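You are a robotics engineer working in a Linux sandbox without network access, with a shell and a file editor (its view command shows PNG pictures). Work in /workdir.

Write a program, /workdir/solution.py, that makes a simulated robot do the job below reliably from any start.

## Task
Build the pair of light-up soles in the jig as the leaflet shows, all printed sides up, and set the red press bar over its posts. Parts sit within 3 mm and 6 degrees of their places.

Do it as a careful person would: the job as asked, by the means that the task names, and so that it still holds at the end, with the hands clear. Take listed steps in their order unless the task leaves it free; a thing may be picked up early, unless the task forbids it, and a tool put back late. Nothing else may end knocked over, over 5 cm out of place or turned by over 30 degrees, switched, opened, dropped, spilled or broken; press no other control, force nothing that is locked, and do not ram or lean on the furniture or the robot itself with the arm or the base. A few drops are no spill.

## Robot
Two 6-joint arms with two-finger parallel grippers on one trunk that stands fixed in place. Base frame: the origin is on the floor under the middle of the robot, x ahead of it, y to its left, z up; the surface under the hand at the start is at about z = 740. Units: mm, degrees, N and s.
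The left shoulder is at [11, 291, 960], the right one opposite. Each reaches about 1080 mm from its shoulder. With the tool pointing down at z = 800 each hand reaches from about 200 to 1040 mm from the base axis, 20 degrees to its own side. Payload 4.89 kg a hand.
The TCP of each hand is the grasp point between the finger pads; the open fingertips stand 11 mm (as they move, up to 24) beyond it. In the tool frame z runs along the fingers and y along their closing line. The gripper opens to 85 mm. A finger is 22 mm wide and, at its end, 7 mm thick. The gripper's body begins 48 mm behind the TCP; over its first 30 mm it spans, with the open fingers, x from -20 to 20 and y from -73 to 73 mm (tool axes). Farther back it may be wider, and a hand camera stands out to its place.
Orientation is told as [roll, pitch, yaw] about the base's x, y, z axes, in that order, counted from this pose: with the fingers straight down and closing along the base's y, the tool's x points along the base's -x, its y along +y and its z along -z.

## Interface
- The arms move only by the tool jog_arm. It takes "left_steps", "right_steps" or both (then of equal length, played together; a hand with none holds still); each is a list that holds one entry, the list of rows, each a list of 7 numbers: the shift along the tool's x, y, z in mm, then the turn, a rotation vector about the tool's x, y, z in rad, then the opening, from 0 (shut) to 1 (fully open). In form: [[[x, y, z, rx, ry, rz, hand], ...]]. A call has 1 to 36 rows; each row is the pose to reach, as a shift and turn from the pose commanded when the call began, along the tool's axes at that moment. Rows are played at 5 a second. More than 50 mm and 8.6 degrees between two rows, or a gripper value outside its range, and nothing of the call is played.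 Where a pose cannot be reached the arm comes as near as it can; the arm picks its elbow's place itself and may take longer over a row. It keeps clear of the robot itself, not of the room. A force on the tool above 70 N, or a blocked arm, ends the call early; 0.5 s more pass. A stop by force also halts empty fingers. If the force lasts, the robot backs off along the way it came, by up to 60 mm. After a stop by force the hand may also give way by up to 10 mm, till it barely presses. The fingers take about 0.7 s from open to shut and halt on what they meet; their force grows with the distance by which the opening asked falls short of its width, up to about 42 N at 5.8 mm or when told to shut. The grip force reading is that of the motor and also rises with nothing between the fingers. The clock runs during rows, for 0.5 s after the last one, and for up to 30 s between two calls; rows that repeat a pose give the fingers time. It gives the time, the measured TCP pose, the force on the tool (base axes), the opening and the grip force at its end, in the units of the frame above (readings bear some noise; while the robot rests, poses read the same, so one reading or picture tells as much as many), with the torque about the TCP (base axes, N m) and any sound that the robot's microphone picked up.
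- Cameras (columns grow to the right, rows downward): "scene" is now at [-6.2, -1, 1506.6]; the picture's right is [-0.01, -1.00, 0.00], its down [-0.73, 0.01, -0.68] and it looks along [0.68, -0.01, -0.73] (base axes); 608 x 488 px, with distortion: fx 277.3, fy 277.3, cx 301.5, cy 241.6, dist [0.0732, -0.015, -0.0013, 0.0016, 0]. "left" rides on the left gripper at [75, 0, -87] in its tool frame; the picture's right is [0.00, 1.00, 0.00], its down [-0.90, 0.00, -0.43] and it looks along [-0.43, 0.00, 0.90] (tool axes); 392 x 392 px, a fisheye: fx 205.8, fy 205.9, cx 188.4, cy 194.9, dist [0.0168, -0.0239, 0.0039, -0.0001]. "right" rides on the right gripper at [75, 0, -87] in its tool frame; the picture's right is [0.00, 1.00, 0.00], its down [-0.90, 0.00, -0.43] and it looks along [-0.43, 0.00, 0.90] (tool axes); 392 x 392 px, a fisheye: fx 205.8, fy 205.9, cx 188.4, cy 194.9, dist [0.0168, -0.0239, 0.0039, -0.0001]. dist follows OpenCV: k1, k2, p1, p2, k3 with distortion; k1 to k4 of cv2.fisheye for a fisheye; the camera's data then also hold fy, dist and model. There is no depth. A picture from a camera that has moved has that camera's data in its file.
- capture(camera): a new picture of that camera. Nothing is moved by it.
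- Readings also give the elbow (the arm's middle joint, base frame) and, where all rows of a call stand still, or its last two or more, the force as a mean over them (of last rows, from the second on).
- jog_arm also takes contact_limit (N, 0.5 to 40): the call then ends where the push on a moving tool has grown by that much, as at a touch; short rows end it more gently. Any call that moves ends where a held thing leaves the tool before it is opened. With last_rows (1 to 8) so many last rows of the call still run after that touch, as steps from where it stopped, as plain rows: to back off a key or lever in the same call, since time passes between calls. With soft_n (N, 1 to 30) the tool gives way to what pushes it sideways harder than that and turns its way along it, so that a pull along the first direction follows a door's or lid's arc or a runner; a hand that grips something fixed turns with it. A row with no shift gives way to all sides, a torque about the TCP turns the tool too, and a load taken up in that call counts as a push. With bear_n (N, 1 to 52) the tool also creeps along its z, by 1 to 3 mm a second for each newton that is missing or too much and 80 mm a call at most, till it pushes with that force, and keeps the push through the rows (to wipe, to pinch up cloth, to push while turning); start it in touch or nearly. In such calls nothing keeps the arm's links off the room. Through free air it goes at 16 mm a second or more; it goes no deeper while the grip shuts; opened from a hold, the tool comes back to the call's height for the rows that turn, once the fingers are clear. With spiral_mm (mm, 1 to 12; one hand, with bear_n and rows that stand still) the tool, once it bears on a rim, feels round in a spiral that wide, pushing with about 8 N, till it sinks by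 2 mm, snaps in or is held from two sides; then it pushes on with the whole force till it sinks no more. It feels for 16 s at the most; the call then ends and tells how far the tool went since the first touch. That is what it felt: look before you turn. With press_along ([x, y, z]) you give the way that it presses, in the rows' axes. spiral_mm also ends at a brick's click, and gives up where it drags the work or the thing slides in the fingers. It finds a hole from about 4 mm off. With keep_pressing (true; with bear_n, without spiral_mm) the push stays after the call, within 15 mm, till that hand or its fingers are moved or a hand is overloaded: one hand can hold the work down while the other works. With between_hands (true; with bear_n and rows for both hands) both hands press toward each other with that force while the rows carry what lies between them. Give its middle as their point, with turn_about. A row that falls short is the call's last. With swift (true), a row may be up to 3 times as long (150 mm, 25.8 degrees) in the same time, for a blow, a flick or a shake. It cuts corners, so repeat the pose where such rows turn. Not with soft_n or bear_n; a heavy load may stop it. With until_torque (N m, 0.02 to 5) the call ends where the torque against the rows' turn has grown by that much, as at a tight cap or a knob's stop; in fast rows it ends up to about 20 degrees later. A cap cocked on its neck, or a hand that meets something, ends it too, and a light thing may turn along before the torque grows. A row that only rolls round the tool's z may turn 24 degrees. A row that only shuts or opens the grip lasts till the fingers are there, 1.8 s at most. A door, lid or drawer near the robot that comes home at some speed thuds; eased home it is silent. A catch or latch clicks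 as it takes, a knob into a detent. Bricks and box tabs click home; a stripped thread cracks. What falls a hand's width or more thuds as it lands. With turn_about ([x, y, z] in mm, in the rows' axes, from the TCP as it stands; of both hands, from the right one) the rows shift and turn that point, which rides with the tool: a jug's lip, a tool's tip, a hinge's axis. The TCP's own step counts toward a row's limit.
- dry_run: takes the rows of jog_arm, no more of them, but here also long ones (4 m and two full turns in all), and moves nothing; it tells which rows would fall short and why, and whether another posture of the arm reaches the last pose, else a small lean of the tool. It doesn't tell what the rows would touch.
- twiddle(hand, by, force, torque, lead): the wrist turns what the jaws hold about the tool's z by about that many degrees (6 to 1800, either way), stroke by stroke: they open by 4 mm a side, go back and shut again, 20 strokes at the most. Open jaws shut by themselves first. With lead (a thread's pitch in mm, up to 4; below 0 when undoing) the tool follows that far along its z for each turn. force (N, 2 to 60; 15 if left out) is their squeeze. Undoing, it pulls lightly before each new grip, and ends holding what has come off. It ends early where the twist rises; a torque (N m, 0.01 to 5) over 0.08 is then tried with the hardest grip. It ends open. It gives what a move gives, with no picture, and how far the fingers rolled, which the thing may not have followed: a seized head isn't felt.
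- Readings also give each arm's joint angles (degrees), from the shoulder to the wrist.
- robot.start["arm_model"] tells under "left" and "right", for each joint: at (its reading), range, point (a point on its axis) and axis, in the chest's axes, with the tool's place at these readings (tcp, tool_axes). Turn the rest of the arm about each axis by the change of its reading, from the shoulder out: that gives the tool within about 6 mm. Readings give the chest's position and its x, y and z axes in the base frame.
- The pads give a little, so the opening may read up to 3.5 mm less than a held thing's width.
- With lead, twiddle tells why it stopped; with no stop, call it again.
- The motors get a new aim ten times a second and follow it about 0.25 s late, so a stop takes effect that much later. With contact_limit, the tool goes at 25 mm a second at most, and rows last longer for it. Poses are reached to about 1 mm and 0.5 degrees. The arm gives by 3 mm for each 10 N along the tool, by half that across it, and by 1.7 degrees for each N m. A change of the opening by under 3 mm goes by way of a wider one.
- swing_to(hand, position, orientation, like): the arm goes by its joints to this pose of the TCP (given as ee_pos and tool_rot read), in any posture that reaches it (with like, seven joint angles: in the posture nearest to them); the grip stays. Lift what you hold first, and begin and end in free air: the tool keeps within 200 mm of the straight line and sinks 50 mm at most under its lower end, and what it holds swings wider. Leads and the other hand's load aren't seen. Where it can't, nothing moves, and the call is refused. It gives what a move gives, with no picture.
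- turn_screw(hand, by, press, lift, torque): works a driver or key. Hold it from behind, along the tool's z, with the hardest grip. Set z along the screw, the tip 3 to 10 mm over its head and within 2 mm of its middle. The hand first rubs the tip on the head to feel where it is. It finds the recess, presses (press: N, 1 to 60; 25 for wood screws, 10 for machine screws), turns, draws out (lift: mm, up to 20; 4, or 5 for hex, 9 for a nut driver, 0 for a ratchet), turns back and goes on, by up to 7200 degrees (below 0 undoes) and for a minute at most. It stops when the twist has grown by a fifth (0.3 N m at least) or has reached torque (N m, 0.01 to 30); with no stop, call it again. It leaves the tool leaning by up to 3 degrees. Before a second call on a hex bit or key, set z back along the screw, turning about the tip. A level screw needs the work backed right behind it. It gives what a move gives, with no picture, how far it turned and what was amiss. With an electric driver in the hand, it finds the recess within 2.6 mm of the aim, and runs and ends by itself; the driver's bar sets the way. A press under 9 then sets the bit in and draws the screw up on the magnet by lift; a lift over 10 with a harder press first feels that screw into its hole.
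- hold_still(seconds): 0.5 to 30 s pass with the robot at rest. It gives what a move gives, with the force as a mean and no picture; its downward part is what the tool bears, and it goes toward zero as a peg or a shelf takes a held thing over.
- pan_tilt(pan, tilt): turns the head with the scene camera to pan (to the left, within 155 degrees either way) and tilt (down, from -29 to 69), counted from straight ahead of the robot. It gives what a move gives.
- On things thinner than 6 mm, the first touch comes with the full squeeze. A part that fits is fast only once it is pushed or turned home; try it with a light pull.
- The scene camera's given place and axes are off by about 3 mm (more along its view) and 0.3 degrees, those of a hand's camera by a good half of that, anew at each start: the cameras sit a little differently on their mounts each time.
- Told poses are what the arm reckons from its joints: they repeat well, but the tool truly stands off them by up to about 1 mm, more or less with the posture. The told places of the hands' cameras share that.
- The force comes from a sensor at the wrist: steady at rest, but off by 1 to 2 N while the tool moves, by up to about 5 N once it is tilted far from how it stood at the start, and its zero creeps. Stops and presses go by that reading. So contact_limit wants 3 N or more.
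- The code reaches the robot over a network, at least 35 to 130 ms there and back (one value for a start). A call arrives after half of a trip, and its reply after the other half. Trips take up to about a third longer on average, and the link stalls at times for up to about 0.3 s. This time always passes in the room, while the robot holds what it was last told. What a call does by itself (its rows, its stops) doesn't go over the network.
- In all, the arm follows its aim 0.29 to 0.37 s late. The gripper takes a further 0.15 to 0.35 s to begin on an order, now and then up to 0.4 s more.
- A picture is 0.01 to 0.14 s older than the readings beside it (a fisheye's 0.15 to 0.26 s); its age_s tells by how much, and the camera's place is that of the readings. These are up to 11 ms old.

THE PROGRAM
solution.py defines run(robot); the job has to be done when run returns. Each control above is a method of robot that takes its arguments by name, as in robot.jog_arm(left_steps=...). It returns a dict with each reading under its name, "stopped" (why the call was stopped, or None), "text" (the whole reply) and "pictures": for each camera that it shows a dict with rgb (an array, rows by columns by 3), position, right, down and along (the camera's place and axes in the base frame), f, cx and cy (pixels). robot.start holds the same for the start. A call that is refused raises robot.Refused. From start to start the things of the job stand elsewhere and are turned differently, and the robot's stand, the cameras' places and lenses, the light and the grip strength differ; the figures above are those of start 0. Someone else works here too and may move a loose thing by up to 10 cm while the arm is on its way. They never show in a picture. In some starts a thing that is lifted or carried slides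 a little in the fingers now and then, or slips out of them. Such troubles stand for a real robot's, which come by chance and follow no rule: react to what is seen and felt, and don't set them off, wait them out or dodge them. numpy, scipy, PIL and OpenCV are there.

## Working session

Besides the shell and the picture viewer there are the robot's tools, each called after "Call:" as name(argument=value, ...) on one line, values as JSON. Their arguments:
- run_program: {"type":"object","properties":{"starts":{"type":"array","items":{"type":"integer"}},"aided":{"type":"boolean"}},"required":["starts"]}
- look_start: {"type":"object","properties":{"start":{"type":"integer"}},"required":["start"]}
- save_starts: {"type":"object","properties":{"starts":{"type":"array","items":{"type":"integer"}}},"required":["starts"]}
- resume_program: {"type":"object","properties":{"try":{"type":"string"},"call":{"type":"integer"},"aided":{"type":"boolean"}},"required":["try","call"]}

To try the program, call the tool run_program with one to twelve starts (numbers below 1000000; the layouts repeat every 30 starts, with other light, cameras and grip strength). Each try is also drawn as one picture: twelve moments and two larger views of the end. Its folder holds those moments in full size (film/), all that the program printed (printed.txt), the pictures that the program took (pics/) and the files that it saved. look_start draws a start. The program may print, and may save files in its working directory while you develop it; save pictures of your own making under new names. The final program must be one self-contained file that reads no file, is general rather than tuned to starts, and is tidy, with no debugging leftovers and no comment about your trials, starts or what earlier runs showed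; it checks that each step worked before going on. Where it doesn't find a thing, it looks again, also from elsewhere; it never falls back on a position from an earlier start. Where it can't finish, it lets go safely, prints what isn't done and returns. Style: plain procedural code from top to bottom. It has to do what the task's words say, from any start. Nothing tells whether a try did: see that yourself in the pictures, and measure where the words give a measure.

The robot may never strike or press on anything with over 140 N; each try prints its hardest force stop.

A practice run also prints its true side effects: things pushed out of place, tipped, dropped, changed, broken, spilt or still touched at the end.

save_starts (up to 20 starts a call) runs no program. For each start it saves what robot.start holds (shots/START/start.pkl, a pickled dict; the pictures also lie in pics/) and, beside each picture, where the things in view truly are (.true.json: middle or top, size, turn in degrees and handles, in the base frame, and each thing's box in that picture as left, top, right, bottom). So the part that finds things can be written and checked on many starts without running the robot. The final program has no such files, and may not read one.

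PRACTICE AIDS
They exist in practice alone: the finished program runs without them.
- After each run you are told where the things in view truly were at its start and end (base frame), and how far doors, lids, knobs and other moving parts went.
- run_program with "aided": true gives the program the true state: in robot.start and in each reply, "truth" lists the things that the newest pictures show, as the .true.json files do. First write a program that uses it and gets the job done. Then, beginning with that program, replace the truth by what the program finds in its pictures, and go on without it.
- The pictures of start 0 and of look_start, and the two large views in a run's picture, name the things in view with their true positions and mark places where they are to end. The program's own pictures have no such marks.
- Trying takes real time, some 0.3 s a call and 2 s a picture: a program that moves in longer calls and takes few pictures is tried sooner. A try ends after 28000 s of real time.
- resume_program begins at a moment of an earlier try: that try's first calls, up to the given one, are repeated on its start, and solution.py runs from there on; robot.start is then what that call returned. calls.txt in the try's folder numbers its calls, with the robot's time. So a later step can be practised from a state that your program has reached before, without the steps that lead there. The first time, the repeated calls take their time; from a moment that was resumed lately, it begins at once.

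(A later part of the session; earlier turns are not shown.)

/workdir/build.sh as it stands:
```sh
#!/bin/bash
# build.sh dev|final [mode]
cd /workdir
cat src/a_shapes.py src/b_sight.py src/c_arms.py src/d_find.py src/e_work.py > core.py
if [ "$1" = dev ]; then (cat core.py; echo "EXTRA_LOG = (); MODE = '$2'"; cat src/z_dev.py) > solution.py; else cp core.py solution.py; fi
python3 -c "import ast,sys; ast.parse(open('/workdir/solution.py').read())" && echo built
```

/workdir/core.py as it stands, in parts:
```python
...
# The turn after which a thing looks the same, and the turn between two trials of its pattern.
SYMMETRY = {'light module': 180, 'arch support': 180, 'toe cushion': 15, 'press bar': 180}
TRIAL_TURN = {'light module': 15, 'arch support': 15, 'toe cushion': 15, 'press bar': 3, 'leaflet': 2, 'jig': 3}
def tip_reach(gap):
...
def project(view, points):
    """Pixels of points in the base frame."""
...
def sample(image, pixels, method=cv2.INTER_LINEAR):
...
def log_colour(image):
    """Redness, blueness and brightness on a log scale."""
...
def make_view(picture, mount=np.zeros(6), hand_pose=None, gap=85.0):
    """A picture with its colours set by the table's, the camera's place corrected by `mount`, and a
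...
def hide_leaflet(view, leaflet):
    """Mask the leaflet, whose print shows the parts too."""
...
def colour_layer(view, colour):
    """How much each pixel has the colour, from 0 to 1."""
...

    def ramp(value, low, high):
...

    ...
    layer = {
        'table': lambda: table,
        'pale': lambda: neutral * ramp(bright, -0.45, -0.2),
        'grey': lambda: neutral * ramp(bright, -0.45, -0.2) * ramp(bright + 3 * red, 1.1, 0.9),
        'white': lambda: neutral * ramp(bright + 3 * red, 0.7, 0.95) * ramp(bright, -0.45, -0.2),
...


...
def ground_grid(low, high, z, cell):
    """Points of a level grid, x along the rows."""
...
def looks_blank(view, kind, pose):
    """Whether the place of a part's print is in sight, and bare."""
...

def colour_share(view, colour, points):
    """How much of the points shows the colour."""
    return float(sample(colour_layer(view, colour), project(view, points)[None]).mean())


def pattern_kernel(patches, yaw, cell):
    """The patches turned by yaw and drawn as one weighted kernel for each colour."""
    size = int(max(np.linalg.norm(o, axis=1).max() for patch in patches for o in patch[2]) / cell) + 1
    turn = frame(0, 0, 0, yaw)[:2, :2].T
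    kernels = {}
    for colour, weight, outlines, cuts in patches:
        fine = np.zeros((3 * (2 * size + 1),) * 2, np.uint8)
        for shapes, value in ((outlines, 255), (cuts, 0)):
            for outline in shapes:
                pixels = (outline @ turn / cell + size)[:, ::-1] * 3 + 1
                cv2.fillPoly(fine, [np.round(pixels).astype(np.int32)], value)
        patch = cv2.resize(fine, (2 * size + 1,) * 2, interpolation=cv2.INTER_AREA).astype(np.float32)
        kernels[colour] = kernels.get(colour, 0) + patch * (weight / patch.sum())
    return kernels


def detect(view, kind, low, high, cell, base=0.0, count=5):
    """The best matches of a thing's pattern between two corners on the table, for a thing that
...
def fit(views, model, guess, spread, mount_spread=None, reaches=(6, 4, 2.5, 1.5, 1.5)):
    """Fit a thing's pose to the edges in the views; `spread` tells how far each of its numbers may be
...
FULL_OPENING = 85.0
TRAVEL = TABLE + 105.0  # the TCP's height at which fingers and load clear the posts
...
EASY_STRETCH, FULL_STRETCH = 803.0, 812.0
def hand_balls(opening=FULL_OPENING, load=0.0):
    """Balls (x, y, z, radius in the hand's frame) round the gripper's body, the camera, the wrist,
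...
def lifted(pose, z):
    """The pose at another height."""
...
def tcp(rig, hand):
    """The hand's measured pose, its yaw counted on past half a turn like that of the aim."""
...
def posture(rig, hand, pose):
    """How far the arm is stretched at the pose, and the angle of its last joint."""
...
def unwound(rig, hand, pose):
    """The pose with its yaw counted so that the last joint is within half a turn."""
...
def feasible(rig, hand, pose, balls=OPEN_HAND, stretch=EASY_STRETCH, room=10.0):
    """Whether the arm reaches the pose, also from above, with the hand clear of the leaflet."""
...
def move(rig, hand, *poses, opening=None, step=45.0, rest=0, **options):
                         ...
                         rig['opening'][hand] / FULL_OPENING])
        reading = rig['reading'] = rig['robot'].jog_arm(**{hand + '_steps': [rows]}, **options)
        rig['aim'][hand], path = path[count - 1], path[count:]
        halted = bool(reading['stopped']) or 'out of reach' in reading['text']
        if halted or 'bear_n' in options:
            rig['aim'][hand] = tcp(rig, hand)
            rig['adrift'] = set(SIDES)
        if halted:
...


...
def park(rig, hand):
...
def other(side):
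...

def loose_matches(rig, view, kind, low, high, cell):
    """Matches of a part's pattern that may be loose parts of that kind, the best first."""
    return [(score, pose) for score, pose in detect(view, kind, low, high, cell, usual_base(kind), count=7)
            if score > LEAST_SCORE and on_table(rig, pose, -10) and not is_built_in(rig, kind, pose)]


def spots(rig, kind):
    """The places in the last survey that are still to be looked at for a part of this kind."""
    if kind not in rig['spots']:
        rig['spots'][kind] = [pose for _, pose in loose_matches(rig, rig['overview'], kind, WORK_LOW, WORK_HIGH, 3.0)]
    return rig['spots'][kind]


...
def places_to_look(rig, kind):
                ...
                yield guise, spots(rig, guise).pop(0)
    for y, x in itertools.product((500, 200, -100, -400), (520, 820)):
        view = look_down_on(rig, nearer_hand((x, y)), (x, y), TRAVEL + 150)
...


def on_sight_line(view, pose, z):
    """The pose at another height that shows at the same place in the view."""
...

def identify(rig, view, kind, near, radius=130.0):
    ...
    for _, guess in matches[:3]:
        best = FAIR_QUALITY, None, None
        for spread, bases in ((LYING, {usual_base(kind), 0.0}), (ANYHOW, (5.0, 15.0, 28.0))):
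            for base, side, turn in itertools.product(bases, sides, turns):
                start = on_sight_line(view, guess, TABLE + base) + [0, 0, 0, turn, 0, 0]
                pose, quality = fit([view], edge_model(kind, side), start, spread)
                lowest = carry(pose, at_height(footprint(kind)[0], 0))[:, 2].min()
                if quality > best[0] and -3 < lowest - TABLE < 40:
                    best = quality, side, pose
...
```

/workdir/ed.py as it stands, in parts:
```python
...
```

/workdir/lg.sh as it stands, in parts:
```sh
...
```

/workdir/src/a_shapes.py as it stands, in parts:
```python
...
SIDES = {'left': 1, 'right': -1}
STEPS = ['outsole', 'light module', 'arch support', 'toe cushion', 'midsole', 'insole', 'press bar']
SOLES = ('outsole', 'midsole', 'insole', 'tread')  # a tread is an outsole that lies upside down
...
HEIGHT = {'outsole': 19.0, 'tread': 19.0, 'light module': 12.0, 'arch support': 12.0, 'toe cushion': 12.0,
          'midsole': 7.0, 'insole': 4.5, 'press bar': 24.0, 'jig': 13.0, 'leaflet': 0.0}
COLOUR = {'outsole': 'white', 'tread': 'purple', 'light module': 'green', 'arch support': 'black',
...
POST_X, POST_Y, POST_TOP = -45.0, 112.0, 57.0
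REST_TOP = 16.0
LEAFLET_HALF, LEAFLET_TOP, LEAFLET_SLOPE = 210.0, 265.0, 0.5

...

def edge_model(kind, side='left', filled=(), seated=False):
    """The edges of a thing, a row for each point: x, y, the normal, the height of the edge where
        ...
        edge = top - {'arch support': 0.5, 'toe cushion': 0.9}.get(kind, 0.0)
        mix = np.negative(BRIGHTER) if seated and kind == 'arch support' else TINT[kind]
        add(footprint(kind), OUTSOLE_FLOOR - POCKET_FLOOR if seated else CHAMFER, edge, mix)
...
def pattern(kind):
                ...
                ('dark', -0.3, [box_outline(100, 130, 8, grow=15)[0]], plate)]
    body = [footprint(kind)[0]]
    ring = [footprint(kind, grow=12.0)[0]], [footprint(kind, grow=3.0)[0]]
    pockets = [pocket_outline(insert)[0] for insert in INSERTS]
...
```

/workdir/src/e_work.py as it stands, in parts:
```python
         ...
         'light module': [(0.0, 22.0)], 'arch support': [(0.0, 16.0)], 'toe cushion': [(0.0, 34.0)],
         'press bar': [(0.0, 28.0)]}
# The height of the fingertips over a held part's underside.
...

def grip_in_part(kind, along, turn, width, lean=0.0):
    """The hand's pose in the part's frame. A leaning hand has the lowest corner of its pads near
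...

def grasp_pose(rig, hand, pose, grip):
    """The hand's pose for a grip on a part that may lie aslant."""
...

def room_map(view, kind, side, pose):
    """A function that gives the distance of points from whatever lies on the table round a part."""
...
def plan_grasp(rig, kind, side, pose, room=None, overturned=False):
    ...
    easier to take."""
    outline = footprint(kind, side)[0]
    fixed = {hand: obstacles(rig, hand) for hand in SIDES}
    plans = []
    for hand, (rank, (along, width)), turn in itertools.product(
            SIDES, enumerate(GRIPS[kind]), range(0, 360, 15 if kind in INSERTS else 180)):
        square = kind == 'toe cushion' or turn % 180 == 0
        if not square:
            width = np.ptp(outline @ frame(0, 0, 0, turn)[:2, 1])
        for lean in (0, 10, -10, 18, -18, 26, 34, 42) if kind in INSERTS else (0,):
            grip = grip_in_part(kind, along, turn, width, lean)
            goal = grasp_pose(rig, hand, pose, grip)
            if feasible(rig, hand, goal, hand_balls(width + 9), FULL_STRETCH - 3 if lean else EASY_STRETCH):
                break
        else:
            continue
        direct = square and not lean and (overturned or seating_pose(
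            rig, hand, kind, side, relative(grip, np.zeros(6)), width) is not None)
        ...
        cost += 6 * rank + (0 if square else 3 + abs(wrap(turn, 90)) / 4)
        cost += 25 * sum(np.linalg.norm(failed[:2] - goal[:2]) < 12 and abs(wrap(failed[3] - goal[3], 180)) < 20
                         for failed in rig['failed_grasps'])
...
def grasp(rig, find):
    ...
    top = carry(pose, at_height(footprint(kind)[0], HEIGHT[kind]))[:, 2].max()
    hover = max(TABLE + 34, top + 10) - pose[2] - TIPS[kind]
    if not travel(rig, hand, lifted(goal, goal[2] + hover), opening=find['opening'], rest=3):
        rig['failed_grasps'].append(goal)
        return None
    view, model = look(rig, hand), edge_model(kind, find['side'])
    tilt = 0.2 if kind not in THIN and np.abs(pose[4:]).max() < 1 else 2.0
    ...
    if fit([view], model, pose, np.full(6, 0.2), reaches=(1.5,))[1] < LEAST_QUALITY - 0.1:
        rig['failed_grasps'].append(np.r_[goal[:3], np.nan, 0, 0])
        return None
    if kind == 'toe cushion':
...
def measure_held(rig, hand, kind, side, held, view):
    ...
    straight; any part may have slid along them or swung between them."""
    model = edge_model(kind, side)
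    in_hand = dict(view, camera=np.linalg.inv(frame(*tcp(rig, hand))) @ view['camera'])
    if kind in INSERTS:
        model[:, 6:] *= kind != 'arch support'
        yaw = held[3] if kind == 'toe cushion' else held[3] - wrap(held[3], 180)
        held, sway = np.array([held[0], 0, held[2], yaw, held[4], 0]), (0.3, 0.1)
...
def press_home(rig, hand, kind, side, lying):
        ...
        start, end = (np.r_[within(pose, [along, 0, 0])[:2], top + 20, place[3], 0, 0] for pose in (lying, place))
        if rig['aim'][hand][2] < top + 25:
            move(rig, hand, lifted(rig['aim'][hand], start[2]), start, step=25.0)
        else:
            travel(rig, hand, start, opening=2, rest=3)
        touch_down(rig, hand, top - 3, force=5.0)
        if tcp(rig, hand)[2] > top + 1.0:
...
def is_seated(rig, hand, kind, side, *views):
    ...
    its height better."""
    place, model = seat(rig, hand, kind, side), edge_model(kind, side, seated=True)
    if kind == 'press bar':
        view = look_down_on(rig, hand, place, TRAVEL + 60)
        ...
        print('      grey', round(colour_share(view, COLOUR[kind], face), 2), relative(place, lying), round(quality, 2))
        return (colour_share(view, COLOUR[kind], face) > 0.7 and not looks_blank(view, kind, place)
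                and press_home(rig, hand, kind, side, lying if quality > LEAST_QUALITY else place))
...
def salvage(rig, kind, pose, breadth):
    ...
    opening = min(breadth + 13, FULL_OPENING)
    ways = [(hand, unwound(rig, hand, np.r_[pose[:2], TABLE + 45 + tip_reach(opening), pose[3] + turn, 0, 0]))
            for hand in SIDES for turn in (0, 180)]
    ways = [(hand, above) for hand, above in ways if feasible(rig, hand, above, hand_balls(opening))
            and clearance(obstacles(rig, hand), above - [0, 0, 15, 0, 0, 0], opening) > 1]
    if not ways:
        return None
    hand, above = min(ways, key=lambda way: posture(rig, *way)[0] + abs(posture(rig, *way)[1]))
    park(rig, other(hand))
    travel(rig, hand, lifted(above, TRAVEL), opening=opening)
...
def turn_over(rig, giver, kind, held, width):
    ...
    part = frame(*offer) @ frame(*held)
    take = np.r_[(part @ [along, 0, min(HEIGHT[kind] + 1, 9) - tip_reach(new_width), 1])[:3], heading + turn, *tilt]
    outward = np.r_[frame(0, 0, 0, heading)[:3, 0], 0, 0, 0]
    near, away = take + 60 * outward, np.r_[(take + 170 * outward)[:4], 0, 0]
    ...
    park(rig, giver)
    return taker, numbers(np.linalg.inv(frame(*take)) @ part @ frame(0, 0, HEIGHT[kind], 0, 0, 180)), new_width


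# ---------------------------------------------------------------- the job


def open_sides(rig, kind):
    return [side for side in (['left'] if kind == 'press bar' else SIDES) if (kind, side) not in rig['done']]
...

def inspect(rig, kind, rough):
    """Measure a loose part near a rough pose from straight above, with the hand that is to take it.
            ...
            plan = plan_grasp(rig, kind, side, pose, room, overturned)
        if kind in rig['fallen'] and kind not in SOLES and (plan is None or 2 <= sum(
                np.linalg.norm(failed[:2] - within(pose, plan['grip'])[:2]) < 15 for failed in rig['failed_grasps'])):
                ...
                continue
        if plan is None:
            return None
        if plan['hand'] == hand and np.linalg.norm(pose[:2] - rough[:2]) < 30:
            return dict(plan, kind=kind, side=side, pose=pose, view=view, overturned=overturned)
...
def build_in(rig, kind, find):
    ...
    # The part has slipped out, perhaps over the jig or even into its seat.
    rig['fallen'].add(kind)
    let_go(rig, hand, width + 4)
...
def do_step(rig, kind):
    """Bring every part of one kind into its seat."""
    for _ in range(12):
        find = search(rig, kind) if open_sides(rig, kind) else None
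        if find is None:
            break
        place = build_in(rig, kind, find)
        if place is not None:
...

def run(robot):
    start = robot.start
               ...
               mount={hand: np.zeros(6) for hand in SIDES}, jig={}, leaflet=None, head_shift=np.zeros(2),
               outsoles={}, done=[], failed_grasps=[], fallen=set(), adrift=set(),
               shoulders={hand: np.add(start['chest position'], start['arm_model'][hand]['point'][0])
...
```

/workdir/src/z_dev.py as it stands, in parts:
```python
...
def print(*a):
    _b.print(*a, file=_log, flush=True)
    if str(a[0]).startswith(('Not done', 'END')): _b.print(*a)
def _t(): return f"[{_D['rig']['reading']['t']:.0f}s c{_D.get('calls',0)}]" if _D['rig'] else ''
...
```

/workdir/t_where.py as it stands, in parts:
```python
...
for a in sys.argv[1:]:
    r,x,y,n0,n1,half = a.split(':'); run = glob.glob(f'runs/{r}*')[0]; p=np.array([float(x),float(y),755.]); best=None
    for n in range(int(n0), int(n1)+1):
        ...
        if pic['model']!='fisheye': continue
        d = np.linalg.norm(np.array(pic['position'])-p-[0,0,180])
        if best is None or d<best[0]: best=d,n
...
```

View /workdir/v/m.png

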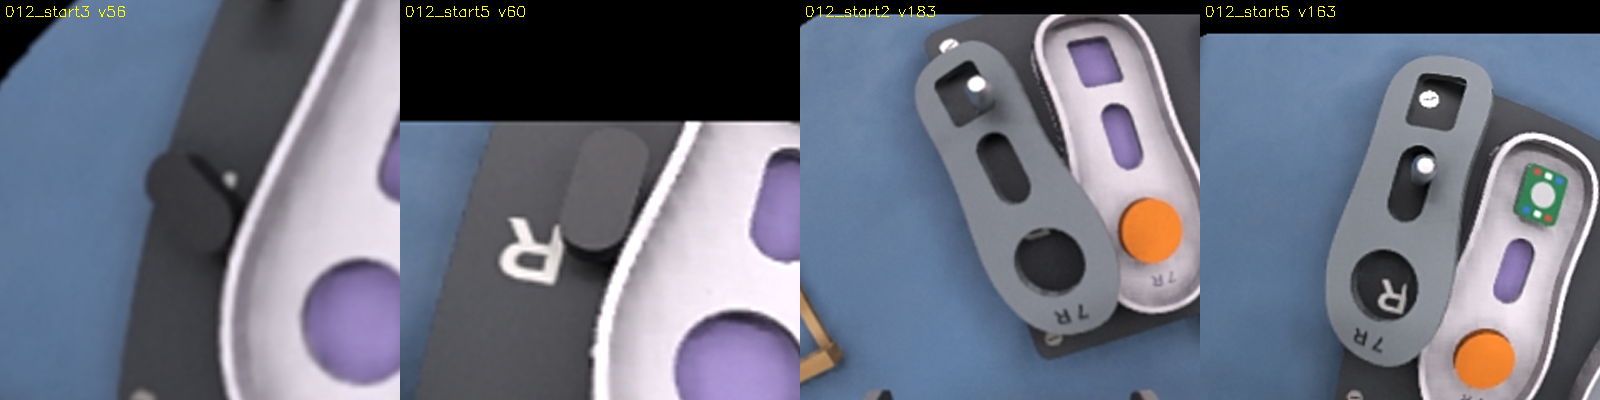

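```bash
cd /workdir && python3 - <<'EOF'
from ed import *
sub(E, "'press bar': [(0.0, 28.0)]}", "'press bar': [(0.0, 28.0), (32.0, 28.0)]}")
between(E, "def grip_in_part(", "def room_map(", '''def grips_on(kind):
    """The ways to set the fingers on a part: their place and turn on it, its width there, whether it
    can be seated so, and a cost. Some reach less far down or stand aside, for a part in a tight spot."""
    if kind not in INSERTS:
        for (rank, (along, width)), turn, higher in itertools.product(
                enumerate(GRIPS[kind]), (0, 180), (0,) if kind in THIN else (0, 14.0 - TIPS[kind])):
            yield np.array([along, 0, higher, turn]), width, True, 6 * rank + 2 * higher
        return
    for turn, aside in itertools.product(range(0, 360, 15), (0, 5, -5)):
        square = kind == 'toe cushion' or turn % 180 == 0
        width = GRIPS[kind][0][1] if square else np.ptp(footprint(kind)[0] @ frame(0, 0, 0, turn)[:2, 1])
        yield (within([0, 0, 0, turn], [aside, 0, 0])[:4], width, square and not aside,
               abs(aside) + (0 if square else 3 + abs(wrap(turn, 90)) / 4))


def grip_in_part(kind, spot, width, lean):
    """The hand's pose in the part's frame. A leaning hand has the lowest corner of its pads near
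    the part's middle."""
    if not lean:
        return within(spot, [0, 0, TIPS[kind] + tip_reach(width)])
    corner = within(spot, [2.5 * np.sign(lean), 0, 2.5, 0, lean])
    return within(corner, [-11 * np.sign(lean), 0, tip_reach(width)])


def grasp_pose(rig, hand, kind, pose, grip):
    """The hand's pose for a grip. It leans with a long part that lies aslant."""
    if kind in INSERTS or np.abs(pose[4:]).max() < 4:
        pose = np.r_[pose[:2], carry(pose, [grip[0], 0, 0])[2], pose[3], 0, 0]
    return unwound(rig, hand, within(pose, grip))


''')
between(E, "    outline = footprint(kind, side)[0]\n    fixed = ", "        cost += 25 * sum(", '''    fixed = {hand: obstacles(rig, hand) for hand in SIDES}
    plans = []
    for hand, (spot, width, fit_to_seat, cost) in itertools.product(SIDES, grips_on(kind)):
        for lean in (0, 10, -10, 18, -18, 26, 34, 42) if kind in INSERTS and not spot[:2].any() else (0,):
            grip = grip_in_part(kind, spot, width, lean)
            goal = grasp_pose(rig, hand, kind, pose, grip)
            if feasible(rig, hand, goal, hand_balls(width + 9), FULL_STRETCH - 3 if lean else EASY_STRETCH):
                break
        else:
            continue
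        direct = fit_to_seat and not lean and (overturned or seating_pose(
            rig, hand, kind, side, relative(grip, np.zeros(6)), width) is not None)
        length, wrist = posture(rig, hand, goal)
        cost += (0 if direct else 30) + abs(lean) / 4 + abs(wrist) / 60 + length / 100 + max(0, length - 770) / 10
''')
sub(E, "grasp_pose(rig, hand, pose, grip)", "grasp_pose(rig, hand, kind, pose, grip)", 0)
sub(E, "    hover = max(TABLE + 34, top + 10) - pose[2] - TIPS[kind]\n", "    hover = max(TABLE + 34, top + 10) - (goal[2] - tip_reach(width))\n")

# pressing
sub(E, '''        if rig['aim'][hand][2] < top + 25:
            move(rig, hand, lifted(rig['aim'][hand], start[2]), start, step=25.0)
        else:
            travel(rig, hand, start, opening=2, rest=3)
''', '''        if rig['aim'][hand][2] > top + 25:
            travel(rig, hand, start, opening=2, rest=3)
        elif not any(move(rig, hand, lifted(rig['aim'][hand], start[2]), start, step=25.0) for _ in range(2)):
            break
''')
sub(E, '''    place, model = seat(rig, hand, kind, side), edge_model(kind, side, seated=True)
''', '''    if kind in THIN and not feasible(rig, hand, within(seat(rig, hand, kind, side), [65, 0, 30])):
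        hand = other(hand)
    place, model = seat(rig, hand, kind, side), edge_model(kind, side, seated=True)
''')
EOF
grep -n "hover" src/e_work.py | head; ./build.sh dev; cat truth.py | head -30
```

```text
147:    hover = max(TABLE + 34, top + 10) - (goal[2] - tip_reach(width))
148:    if not travel(rig, hand, lifted(goal, goal[2] + hover), opening=find['opening'], rest=3):
160:    move(rig, hand, lifted(goal, goal[2] + hover - 3), step=3.0)
231:        hover = lifted(goal, goal[2] + ENTRY[kind] + (20 if kind in INSERTS else 10))
233:            move(rig, hand, lifted(rig['aim'][hand], hover[2]), hover, step=8.0, rest=2)
235:            travel(rig, hand, hover, load, rest=2)
built
import json,numpy as np
def things(s):
    seen={}
    for c in ['scene','left','right']:
        for t in json.load(open(f'shots/{s}/pics/000_{c}.true.json'))['things']:
            seen[(t['name'],tuple(t['centre']))]=t
    return list(seen.values())
```

```bash
cd /workdir && cat > t_plan2.py <<'EOF'
import sys, time, numpy as np, cv2, core as C, t_plan, truth
from multiprocessing import Pool
np.set_printoptions(precision=0, suppress=True, linewidth=200)
base = t_plan.load('013_start15', 89)
def rig_for(s):
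    T = truth.things(s); rig = dict(base, done=[], outsoles={}, failed_grasps=[])
    import json
    v = C.make_view(__import__('pickle').load(open(f'shots/{s}/start.pkl','rb'))['pictures']['scene'])
    jig = C.detect(v, 'jig', C.WORK_LOW, C.WORK_HIGH, 4.0, count=1)[0][1]
    jig = np.array([round((jig[0]-15)/50)*50+15, round(jig[1]/50)*50, 740.3, 0,0,0])
    rig['jig'] = {h: jig for h in C.SIDES}
    sc, lf = C.detect(v, 'leaflet', jig[:2] + [100, -400], jig[:2] + [500, 400], 5.0, count=1)[0]
    rig['leaflet'] = lf
    return rig, T
def one(s):
    rig, T = rig_for(s); out=[]; rng=np.random.default_rng(s); rnd=[]
    for i, kind in enumerate(C.STEPS):
        rig['done'] = [(k, sd) for k in C.STEPS[:i] for sd in C.SIDES]
        for t in T:
            if kind in t['name']:
                pose = np.array([*t['centre'][:2], 740 + C.usual_base(kind), t['yaw']+90, 0, 0])
                sides = [t['name'].split()[0]] if kind in C.SOLES else ['left'] if kind=='press bar' else list(C.SIDES)
                plans = [C.plan_grasp(rig, kind, sd, pose) for sd in sides]
                if any(p is None for p in plans): out.append(f'NONE {kind} {pose[[0,1,3]]}')
                elif abs(plans[0]['grip'][2]-C.TIPS[kind]-C.tip_reach(plans[0]['width']))>1 and not plans[0]['grip'][4]: out.append(f'high {kind}')
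                if kind in C.THIN: continue
                for _ in range(5):
                    a = rng.uniform(0, 6.28); p = pose + np.r_[rng.uniform(30,100)*np.array([np.cos(a),np.sin(a)]), 0, rng.uniform(-30,30), 0, 0]
                    o = C.carry(p, C.at_height(C.footprint(kind)[0], 0))
                    j = np.abs(o[:, :2]-rig['jig']['left'][:2]); l = C.carry(C.relative(rig['leaflet'], np.zeros(6)), o)
                    if ((j[:,0]<100.5)&(j[:,1]<130.5)).any() or ((l[:,0]>-2)&(np.abs(l[:,1])<212)).any(): continue
                    ok = C.plan_grasp(rig, kind, sides[0], p) is not None
                    rnd.append(ok)
                    if not ok: out.append(f'rnd {kind[:5]} {p[[0,1,3]]} leaf {l[:,0].max():.0f},{np.abs(l[:,1]).min():.0f} jig {np.maximum(j[:,0]-100,j[:,1]-130).min():.0f}')
    return s, out, rnd
if __name__ == '__main__':
    t=time.time(); R=[]
    for s,out,rnd in Pool(8).imap(one, range(30)):
        R+=rnd
        if out: print(s, '; '.join(out))
    print(np.mean(R), len(R), time.time()-t)
EOF
nproc; OMP_NUM_THREADS=1 python3 t_plan2.py
```

```text
2
2 high outsole
4 high outsole
5 high outsole
8 high outsole
10 high outsole
14 high outsole
16 high outsole; rnd toe c [964. -52.  90.] leaf 72,215 jig 182
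17 rnd toe c [988. -17.   3.] leaf 151,227 jig 256
18 high outsole; rnd outso [791.  49. -90.] leaf -9,0 jig 40
23 high outsole
25 rnd arch  [ 959. -106.  -97.] leaf 30,219 jig 85; rnd arch  [1049. -115.  -85.] leaf 122,219 jig 175
26 rnd arch  [960. -84.   6.] leaf 63,219 jig 178
0.9945504087193461 1101 187.99879384040833
```

```bash
cd /workdir && python3 - <<'EOF'
from ed import *
sub(A, "REST_TOP = 16.0\n", "PAD_HEIGHT, PAD_X = 10.0, 52.5  # the two pads under the bar\nREST_TOP = 16.0\n")
for p in (B, D, E): sub(p, "looks_blank(", "is_overturned(", 0)
between(B, "def is_overturned(", "def pattern_kernel(", '''def colour_share(view, colour, points):
    """How much of the points shows the colour."""
    return float(sample(colour_layer(view, colour), project(view, points)[None]).mean())


def is_overturned(view, kind, pose):
    """Whether the place of a part's print is in sight and bare, or the bar shows its pads."""
    if kind == 'press bar':
        pads = np.vstack([box_outline(6, 6, 6, (x, 0))[0] for x in (-PAD_X, PAD_X)])
        return colour_share(view, 'black', carry(pose, at_height(pads, HEIGHT[kind] + PAD_HEIGHT))) > 0.4
    if kind not in PRINTS:
        return False
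    start, end, half = PRINTS[kind]
    pixels = project(view, carry(pose, ground_grid((start, -half), (end, half), HEIGHT[kind], 0.7)))
    shade = np.log(np.maximum(sample(view['image'], pixels)[..., 1], 0) + 4)
    detail = cv2.GaussianBlur(shade, (0, 0), 1.0) - cv2.GaussianBlur(shade, (0, 0), 5.0)
    return bool(sample(view['clear'], pixels, cv2.INTER_NEAREST).mean() > 0.7 and detail.std() < 0.026)


''')
sub(D, '''        best = FAIR_QUALITY, None, None
''', '''        best = FAIR_QUALITY, None, None
        ground = TABLE - (PAD_HEIGHT if kind == 'press bar' and is_overturned(view, kind, guess) else 0.0)
''')
sub(D, "on_sight_line(view, guess, TABLE + base)", "on_sight_line(view, guess, ground + base)")
sub(D, "-3 < lowest - TABLE < 40", "-3 < lowest - ground < 40")
sub(E, '''    take = np.r_[(part @ [along, 0, min(HEIGHT[kind] + 1, 9) - tip_reach(new_width), 1])[:3], heading + turn, *tilt]
''', '''    pads = PAD_HEIGHT if kind == 'press bar' else 0.0
    depth = pads + min(HEIGHT[kind] + 1, 9)
    take = np.r_[(part @ [along, 0, depth - tip_reach(new_width), 1])[:3], heading + turn, *tilt]
''')
sub(E, '''    return taker, numbers(np.linalg.inv(frame(*take)) @ part @ frame(0, 0, HEIGHT[kind], 0, 0, 180)), new_width
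''', '''    upright = part @ frame(0, 0, HEIGHT[kind] + pads, 0, 0, 180)
    return taker, numbers(np.linalg.inv(frame(*take)) @ upright), new_width
''')
EOF
./build.sh dev; cat > t_arch4.py <<'EOF'
import sys, glob, pickle, numpy as np, cv2, core as C, ov
np.set_printoptions(precision=1, suppress=True, linewidth=200)
_cl = C.colour_layer
def cl(view, colour):
    if colour != 'outline': return _cl(view, colour)
    b = C.log_colour(cv2.GaussianBlur(view['image'], (0,0), 1.0))[2]
    g = np.hypot(*np.gradient(b))
    return (np.clip((g-LO)/(HI-LO),0,1)*view['clear']).astype(np.float32)
C.colour_layer = cl
LO, HI = 0.02, 0.06
def pat(kind):
    o = lambda g: [C.footprint('arch support', grow=g)[0]]
    return [('outline', 0.7, o(1.5), o(-1)), ('outline', -0.7, o(-3), []), ('dark', 0.3, o(-1), []), ('table', -1.0, o(-1), []), ('white', -1.0, o(-1), []),('purple', -1.0, o(-1), [])]
C.pattern = pat
tiles=[]
for r, ns, x, y, jx, jy in (('012_start3',(55,56,57,59,63,64,65),636,-10,615,100),('012_start5',(58,59,60),718,-47,715,50), ('012_start2',(68,69),0,0,615,100)):
    run = glob.glob(f'runs/{r}')[0]
    for n in ns:
        v,pic = ov.load_view(run,n)
        if pic['model']!='fisheye': continue
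        ms = C.detect(v,'arch support', np.array([jx-110,jy-140]), np.array([jx+110,jy+140]), 1.5, base=15, count=3)
        m = C.edge_model('arch support'); m[:,6:]=0; o=[]
        for s,p in ms:
            pp,q = C.fit([v],m,p,(5,5,3,10,2,2)); o.append(f"{'*' if np.hypot(p[0]-x,p[1]-y)<10 else ''}{s:.2f}/{q:.2f}@{p[0]-jx:.0f},{p[1]-jy:.0f}")
        print(r,n,np.array(pic['position']),o)
        if (r,n) in (('012_start3',55),('012_start5',58)):
            tiles += [np.clip(v['image'],0,255).astype(np.uint8), np.repeat((cl(v,'outline')*255).astype(np.uint8)[...,None],3,2)]
ov.sheet(tiles,4)
EOF
python3 t_arch4.py
```

```text
built
012_start3 55 [614.9 154.9 931.4] ['*0.82/0.49@22,-107', '0.71/0.91@109,1', '0.66/0.37@31,100']
012_start3 56 [614.8 101.7 931.3] ['*0.80/0.48@22,-108', '0.70/0.43@-86,93', '0.68/0.85@109,-3']
012_start3 57 [734.8  94.1 933.3] ['0.67/0.32@49,-107', '0.66/0.45@94,-15', '0.66/0.34@94,-77']
012_start3 59 [735.5  94.9 933.4] ['0.67/0.33@49,-107', '0.67/0.40@94,-77', '0.66/0.35@94,79']
012_start3 63 [ 495.  -259.3  931.2] ['0.69/0.42@-68,-132', '0.65/0.50@-93,-90', '0.62/0.54@-6,-122']
012_start3 64 [ 485.2 -251.5  931.9] ['0.70/0.53@-93,-77', '0.68/0.43@-68,-132', '0.63/0.40@-18,-131']
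012_start3 65 [ 476.9 -215.5  931.4] ['0.79/0.36@-95,-54', '0.70/0.35@-95,-81', '0.68/0.44@-68,-131']
012_start5 58 [707.6  97.  931.6] ['*0.83/0.64@4,-98', '0.64/0.38@30,99', '0.63/0.38@-23,-101']
012_start5 59 [715.3  50.3 931.2] ['*0.73/0.51@4,-98', '0.71/0.80@66,-138', '0.69/0.47@-86,91']
012_start5 60 [785.  -32.7 931.2] ['*0.74/0.60@3,-96', '0.63/0.48@45,105', '0.63/0.36@90,72']
012_start2 68 [612.8 152.8 933.1] ['0.75/0.69@105,6', '0.73/0.54@85,-89', '0.67/0.27@-54,-102']
012_start2 69 [613.   99.8 933.4] ['0.78/0.72@105,1', '0.69/0.45@-87,-90', '0.68/0.48@85,91']
```

View /workdir/v/m.png

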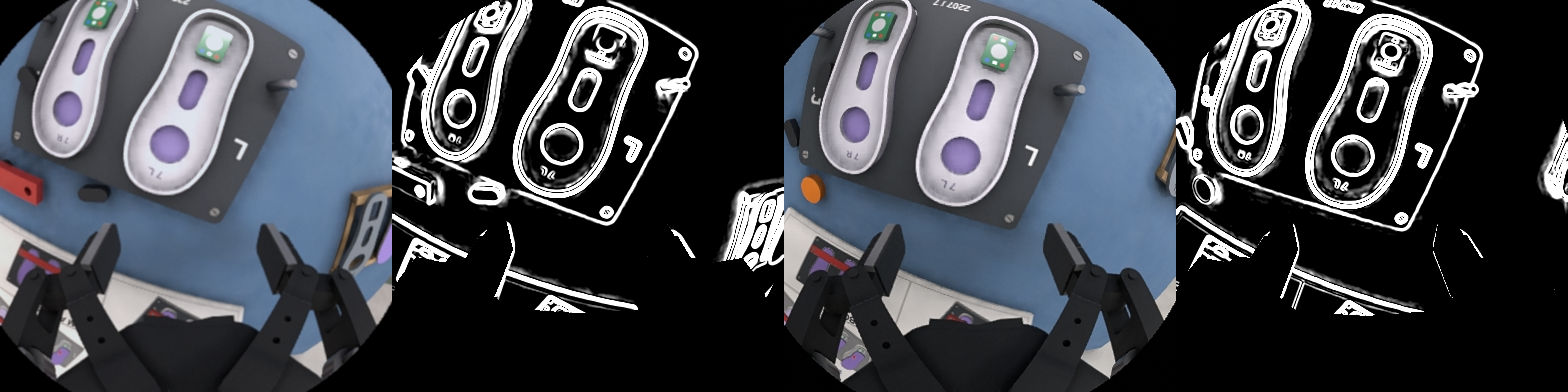

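```bash
cd /workdir && python3 - <<'EOF'
from ed import *
sub(A, "'press bar': 24.0, 'jig': 13.0, 'leaflet': 0.0}", "'press bar': 24.0, 'jig': 13.0, 'leaflet': 0.0, 'arch outline': 12.0}")
sub(A, "def edge_model(kind, side='left', filled=(), seated=False):", "def edge_model(kind, side='left', filled=(), seated=False, off_table=False):")
sub(A, "mix = np.negative(BRIGHTER) if seated and kind == 'arch support' else TINT[kind]", "mix = ANY_CHANGE if kind == 'arch support' and (seated or off_table) else TINT[kind]")
sub(A, """    body = [footprint(kind)[0]]
""", """    if kind == 'arch outline':  # all that shows of an arch support on the dark jig
        outer, inner, core = ([footprint('arch support', grow=grow)[0]] for grow in (1.5, -1.0, -3.0))
        return [('edge', 0.7, outer, inner), ('edge', -0.7, core, []), ('dark', 0.3, inner, []),
                *((colour, -1.0, inner, []) for colour in ('table', 'white', 'purple'))]
    body = [footprint(kind)[0]]
""")
sub(B, "'toe cushion': 15, 'press bar': 180}", "'toe cushion': 15, 'press bar': 180, 'arch outline': 180}")
sub(B, """        'table': lambda: table,
""", """        'table': lambda: table,
        'edge': lambda: ramp(np.hypot(*np.gradient(cv2.GaussianBlur(bright, (0, 0), 0.6))), 0.02, 0.06),
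""")
between(D, "def loose_matches(", "def spots(", '''def loose_matches(rig, view, kind, low, high, cell):
    """Matches of a part's pattern that may be loose parts of that kind, the best first."""
    matches = detect(view, kind, low, high, cell, usual_base(kind), count=7)
    if kind == 'arch support' and rig['fallen'] and view['model'] == 'fisheye':
        jig = rig['jig']['left']
        matches += [(score - 0.25, pose) for score, pose in detect(view, 'arch outline', low, high, cell, 15.0)
                    if score > 0.7 and (np.abs(relative(jig, pose)[:2]) < (98, 128)).all()]
    return [(score, pose) for score, pose in sorted(matches, key=lambda match: -match[0])
            if score > LEAST_SCORE and on_table(rig, pose, -10) and not is_built_in(rig, kind, pose)]


''')
between(D, "    for y, x in itertools.product((500, 200", "def on_sight_line(", '''    tour = [(*within(rig['jig']['left'], [0, y, 0])[:2], TRAVEL + 20) for y in (70, -70)]
    tour += [(x, y, TRAVEL + 150) for y in (500, 200, -100, -400) for x in (520, 820)]
    for x, y, z in tour:
        view = look_down_on(rig, nearer_hand((x, y)), (x, y), z)
        span = np.array([1.0, 0.7]) * (z - TABLE)
        for guise in guises:
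            for _, pose in loose_matches(rig, view, guise, (x, y) - span, (x, y) + span, 2.0)[:3]:
                yield guise, pose


''')
sub(D, "fit([view], edge_model(kind, side), start, spread)", "fit([view], edge_model(kind, side, off_table=base > 10), start, spread)")
sub(E, "edge_model(kind, find['side'])", "edge_model(kind, find['side'], off_table=pose[2] > TABLE + 6)")
sub(E, "    model = edge_model(kind, side)\n    in_hand", "    model = edge_model(kind, side, off_table=True)\n    in_hand")
sub(E, "        model[:, 6:] *= kind != 'arch support'\n", "")
sub(E, """        rig['failed_grasps'].append(np.r_[goal[:3], np.nan, 0, 0])
""", "")
between(E, "        if kind in rig['fallen'] and", "        if plan is None:\n            return None\n        if plan['hand']", '''        if kind not in SOLES and (rig['fallen'] if plan is None else tries_at(rig, pose) >= 2):
            blotch = find_blotch(rig, view, kind, rough if pose is None else pose)
            if blotch is not None and np.linalg.norm(blotch[0][:2] - rough[:2]) >= 12:
                rough = blotch[0]
                continue
            if blotch is not None and tries_at(rig, blotch[0]) < MOST_TRIES:
                return dict(pose=blotch[0], breadth=blotch[1])
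''')
sub(E, "        if plan is None:\n            return None\n        if plan['hand']", "        if plan is None or tries_at(rig, pose) >= MOST_TRIES:\n            return None\n        if plan['hand']")
sub(E, "def inspect(rig", '''def tries_at(rig, pose):
    return sum(np.linalg.norm(tried[:2] - pose[:2]) < 10 for tried in rig['tried'])


def inspect(rig''')
sub(E, "# ---------------------------------------------------------------- the job\n", "# ---------------------------------------------------------------- the job\n\nMOST_TRIES = 5  # to take a part from one place\n")
sub(E, "rig['fallen'].add(kind)", "rig['fallen'] = True")
sub(E, '''    for _ in range(12):
        find = search(rig, kind) if open_sides(rig, kind) else None
        if find is None:
            break
''', '''    rig.update(tried=[], failed_grasps=[], fallen=False)
    for _ in range(16):
        find = search(rig, kind) if open_sides(rig, kind) else None
        if find is None:
            break
        rig['tried'].append(find['pose'])
''')
sub(E, "outsoles={}, done=[], failed_grasps=[], fallen=set(), adrift=set(),", "outsoles={}, done=[], adrift=set(),")
sub(E, '''    ways = [(hand, unwound(rig, hand, np.r_[pose[:2], TABLE + 45 + tip_reach(opening), pose[3] + turn, 0, 0]))
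            for hand in SIDES for turn in (0, 180)]
    ways = [(hand, above) for hand, above in ways if feasible(rig, hand, above, hand_balls(opening))
            and clearance(obstacles(rig, hand), above - [0, 0, 15, 0, 0, 0], opening) > 1]
    if not ways:
        return None
    hand, above = min(ways, key=lambda way: posture(rig, *way)[0] + abs(posture(rig, *way)[1]))
''', '''    ways = []
    for hand, turn, share in itertools.product(SIDES, (0, 180), (0, 0.3, -0.3)):
        along = share * footprint(kind)[0].max()
        above = unwound(rig, hand, within(lifted(pose, TABLE + 45), [along, 0, tip_reach(opening), turn]))
        if feasible(rig, hand, above, hand_balls(opening)) \\
                and clearance(obstacles(rig, hand), above - [0, 0, 15, 0, 0, 0], opening) > 1:
            ways.append((np.abs(posture(rig, hand, above)).sum() + 1000 * abs(share), hand, above))
    if not ways:
        return None
    _, hand, above = min(ways, key=lambda way: way[0])
''')
EOF
./build.sh dev; cat > t_blot.py <<'EOF'
import sys, glob, pickle, re, numpy as np, cv2, core as C, ov
np.set_printoptions(precision=1, suppress=True, linewidth=200)
_m = cv2.minAreaRect
for r in ('012_start2','012_start3','012_start5','012_start6'):
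    run = glob.glob(f'runs/{r}')[0]; seen=[]
    for f in sorted(glob.glob(run+'/rig*.pkl'), key=lambda f:int(re.findall(r'rig(\d+)',f)[0])):
        rig,(kind,rough),n = pickle.load(open(f,'rb'))
        if kind not in ('arch support','light module') or kind not in rig['fallen']: continue
        v,pic = ov.load_view(run,n+1); C.hide_leaflet(v, rig['leaflet'])
        b = C.find_blotch(rig,v,kind,rough)
        if b is None or any(np.linalg.norm(b[0][:2]-s)<10 for s in seen): continue
        seen.append(b[0][:2]); sc = C.detect(v,kind,b[0][:2]-15,b[0][:2]+15,1.5,count=1)[0][0]
        print(r[4:],kind[:5],b[0][[0,1]],round(b[1]),round(sc,2),end=' | ')
    print()
EOF
python3 t_blot.py
```

```text
built
start2 light [619. 108.] 26 0.99 | start2 light [559.6 200.4] 18 0.79 | start2 light [617.1  95.5] 27 0.98 | start2 light [449.2 100.1] 24 0.99 | start2 light [449.9 198.9] 23 0.72 | start2 arch  [694.5  22.1] 17 0.34 | start2 arch  [668.8 297.3] 20 0.11 | start2 arch  [ 551.3 -238.2] 13 0.27 | start2 arch  [ 639.6 -190.4] 22 0.05 | start2 arch  [676.3 354.8] 17 0.52 | start2 arch  [659.8 351.8] 12 0.33 | start2 arch  [ 551.3 -249.7] 13 0.31 | start2 arch  [ 557.8 -348.7] 24 0.42 | start2 arch  [ 551.3 -261.7] 11 0.29 | 
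start3 light [660.4 147. ] 27 0.99 | start3 light [450.9 118.4] 24 0.72 | start3 light [465.5 138. ] 24 0.73 | start3 light [727.2 288.5] 24 0.72 | start3 arch  [693.9  21.2] 17 0.41 | start3 arch  [ 494.6 -259.7] 27 0.49 | start3 arch  [ 483.8 -260.7] 12 0.37 | 
start5 light [916.8 365.1] 26 0.72 | start5 light [786.5 228.5] 24 0.73 | start5 light [758.8 268.4] 24 0.73 | start5 arch  [636.7 102.6] 7 -0.02 | start5 arch  [ 731.2 -179.3] 16 0.94 | start5 arch  [793.5 -28.4] 18 0.37 | start5 arch  [ 832.2 -158.8] 15 0.95 | start5 arch  [ 554.2 -308.1] 23 0.29 | start5 arch  [558.3 438.8] 7 0.33 | start5 arch  [ 545.  -270.3] 25 0.09 | start5 arch  [ 638.8 -237.7] 11 0.12 | start5 arch  [659.9 382.8] 28 0.09 | 
start6 light [627.2 319.8] 17 0.73 | start6 light [643.  613.6] 25 0.73 | start6 light [729.4 453.9] 24 1.0 | start6 light [470.9 361.9] 23 0.73 | start6 arch  [535.5 144.2] 8 -0.01 | start6 arch  [535.2 252.8] 7 -0.0 | start6 arch  [676.1  21.9] 16 0.92 | start6 arch  [737.7  23.9] 16 0.95 | 
```

```bash
cd /workdir && python3 - <<'EOF'
from ed import *
sub(D, '''        if 0.25 < size[0] * size[1] / cv2.contourArea(outline) < 2.2 and min(size) < 80 \\
                and on_table(rig, pose) and not is_built_in(rig, kind, pose):
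''', '''        if not 0.25 < size[0] * size[1] / cv2.contourArea(outline) < 2.2 or not on_table(rig, pose):
            continue
        # Shadows are as black as an arch support, so its pattern has to match too.
        shaped = kind != 'arch support' or any(
            score > 0.55 for score, _ in loose_matches(rig, view, kind, pose[:2] - 12, pose[:2] + 12, 1.5))
        if shaped and not is_built_in(rig, kind, pose):
''')
sub(Cc, '''        reading = rig['reading'] = rig['robot'].jog_arm(**{hand + '_steps': [rows]}, **options)
''', '''        try:
            reading = rig['reading'] = rig['robot'].jog_arm(**{hand + '_steps': [rows]}, **options)
        except rig['robot'].Refused as refusal:
            print('A move was refused:', refusal)
            return False
''')
between(E, "def run(robot):", None, '''def take_bearings(rig):
    """Find the jig and measure it with both hands. That also shows how far the head camera is off."""
    rough = find_fixtures(rig)
    if rough is None or not all(any(calibrate(rig, hand, rough) for _ in range(3)) for hand in SIDES):
        return False
    rig['head_shift'] = rig['jig']['left'][:2] - rough[:2]
    rig['overview']['camera'][:2, 3] += rig['head_shift']
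    if rig['leaflet'] is not None:
        rig['leaflet'][:2] += rig['head_shift']
    return True


def run(robot):
    start = robot.start
    rig = dict(robot=robot, reading=start, aim={}, opening={hand: FULL_OPENING for hand in SIDES}, adrift=set(),
               shoulders={hand: np.add(start['chest position'], start['arm_model'][hand]['point'][0])
                          for hand in SIDES},
               mount={hand: np.zeros(6) for hand in SIDES}, head_shift=np.zeros(2), jig={}, leaflet=None,
               outsoles={}, done=[])
    for hand in SIDES:
        rig['aim'][hand] = tcp(rig, hand)
    if take_bearings(rig):
        for kind in STEPS:
            if not do_step(rig, kind):
                break
    else:
        print('The jig was not found.')
    for hand in SIDES:
        park(rig, hand)
    missing = [kind if kind == 'press bar' else f'{side} {kind}' for kind in STEPS for side in open_sides(rig, kind)]
    print('Not done: ' + ', '.join(missing) if missing else 'Both soles are built and the press bar is on.')
''')
sub(Z, "startswith(('Not done', 'END'))", "startswith(('Not done', 'END', 'A move'))")
EOF
./build.sh dev; W=170 ./lg.sh 013_start19 70 100 f | grep -v "^      move.* ok" | cut -c1-175 | head -22
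```

```text
built
[74s c40]   measure_held [right outsole left] -> (-29.02 0.31 -28.11 -179.62 -0.13 -0.03) 
      entered 3.6 of 5.0 goal [586.8  203.2  776.71 179.48  -0.13   0.  ] off [0.1  0.1  0.22]
[77s c42]   insert  -> True 
        fit [11, 12] (616.38 202.54 750.89 -0.4 -1.65 -1.63) q=0.68
      offset [ 0.63 -0.08  2.36 -0.27 -1.65 -1.63] 0.68
[89s c49]   is_seated [right outsole left] -> False 
        truth [('left outs', [616.0, 203.0, 760.0], 0.0, 1), ('right out', [681.0, 366.0, 749.0], 12.0, 0)]
[89s c49] > inspect [ outsole (615.75 202.63 748.53 -0.14 0 0)] {}
        fit [13] (616.13 201.57 747.82 0.03 -0.03 -0.03) q=0.37
        fit [13] (616.67 200.96 742.5 0.53 -0.1 -0.02) q=0.22
        fit [13] (615.87 201.45 750.61 -0.11 -1.63 -0.17) q=0.83
        fit [13] (616 199.84 751.08 0.05 -1.67 -5.87) q=0.45
        fit [13] (615.87 201.46 750.61 -0.11 -1.64 -0.12) q=0.83
        fit [13] (616 199.83 751.1 0.04 -1.67 -5.93) q=0.45
        fit [13] (615.87 201.45 750.62 -0.11 -1.64 -0.18) q=0.83
        fit [13] (615.99 199.8 751.57 -0.02 -2.22 -5.81) q=0.45
[98s c53]   identify [outsole] -> [left (615.87 201.45 750.62 -0.11 -1.64 -0.18)] 
        truth [('left outs', [616.0, 203.0, 760.0], 0.0, 1), ('right out', [681.0, 366.0, 749.0], 12.0, 0)]
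[98s c53]   inspect  -> {hand=left grip=(-28 0 27.7 0 0 0) width=58.50 opening=67.50 direct=True cost=4.74 kind=outsole side=left pose=(615.87 201.45 750.62 -0.11 -1.64 -
        fit [13, 14] (615.9 201.62 750.63 -0.19 -1.54 0.03) q=0.81
        fit [14] (615.91 201.72 750.65 -0.19 -1.52 0.02) q=0.85
```

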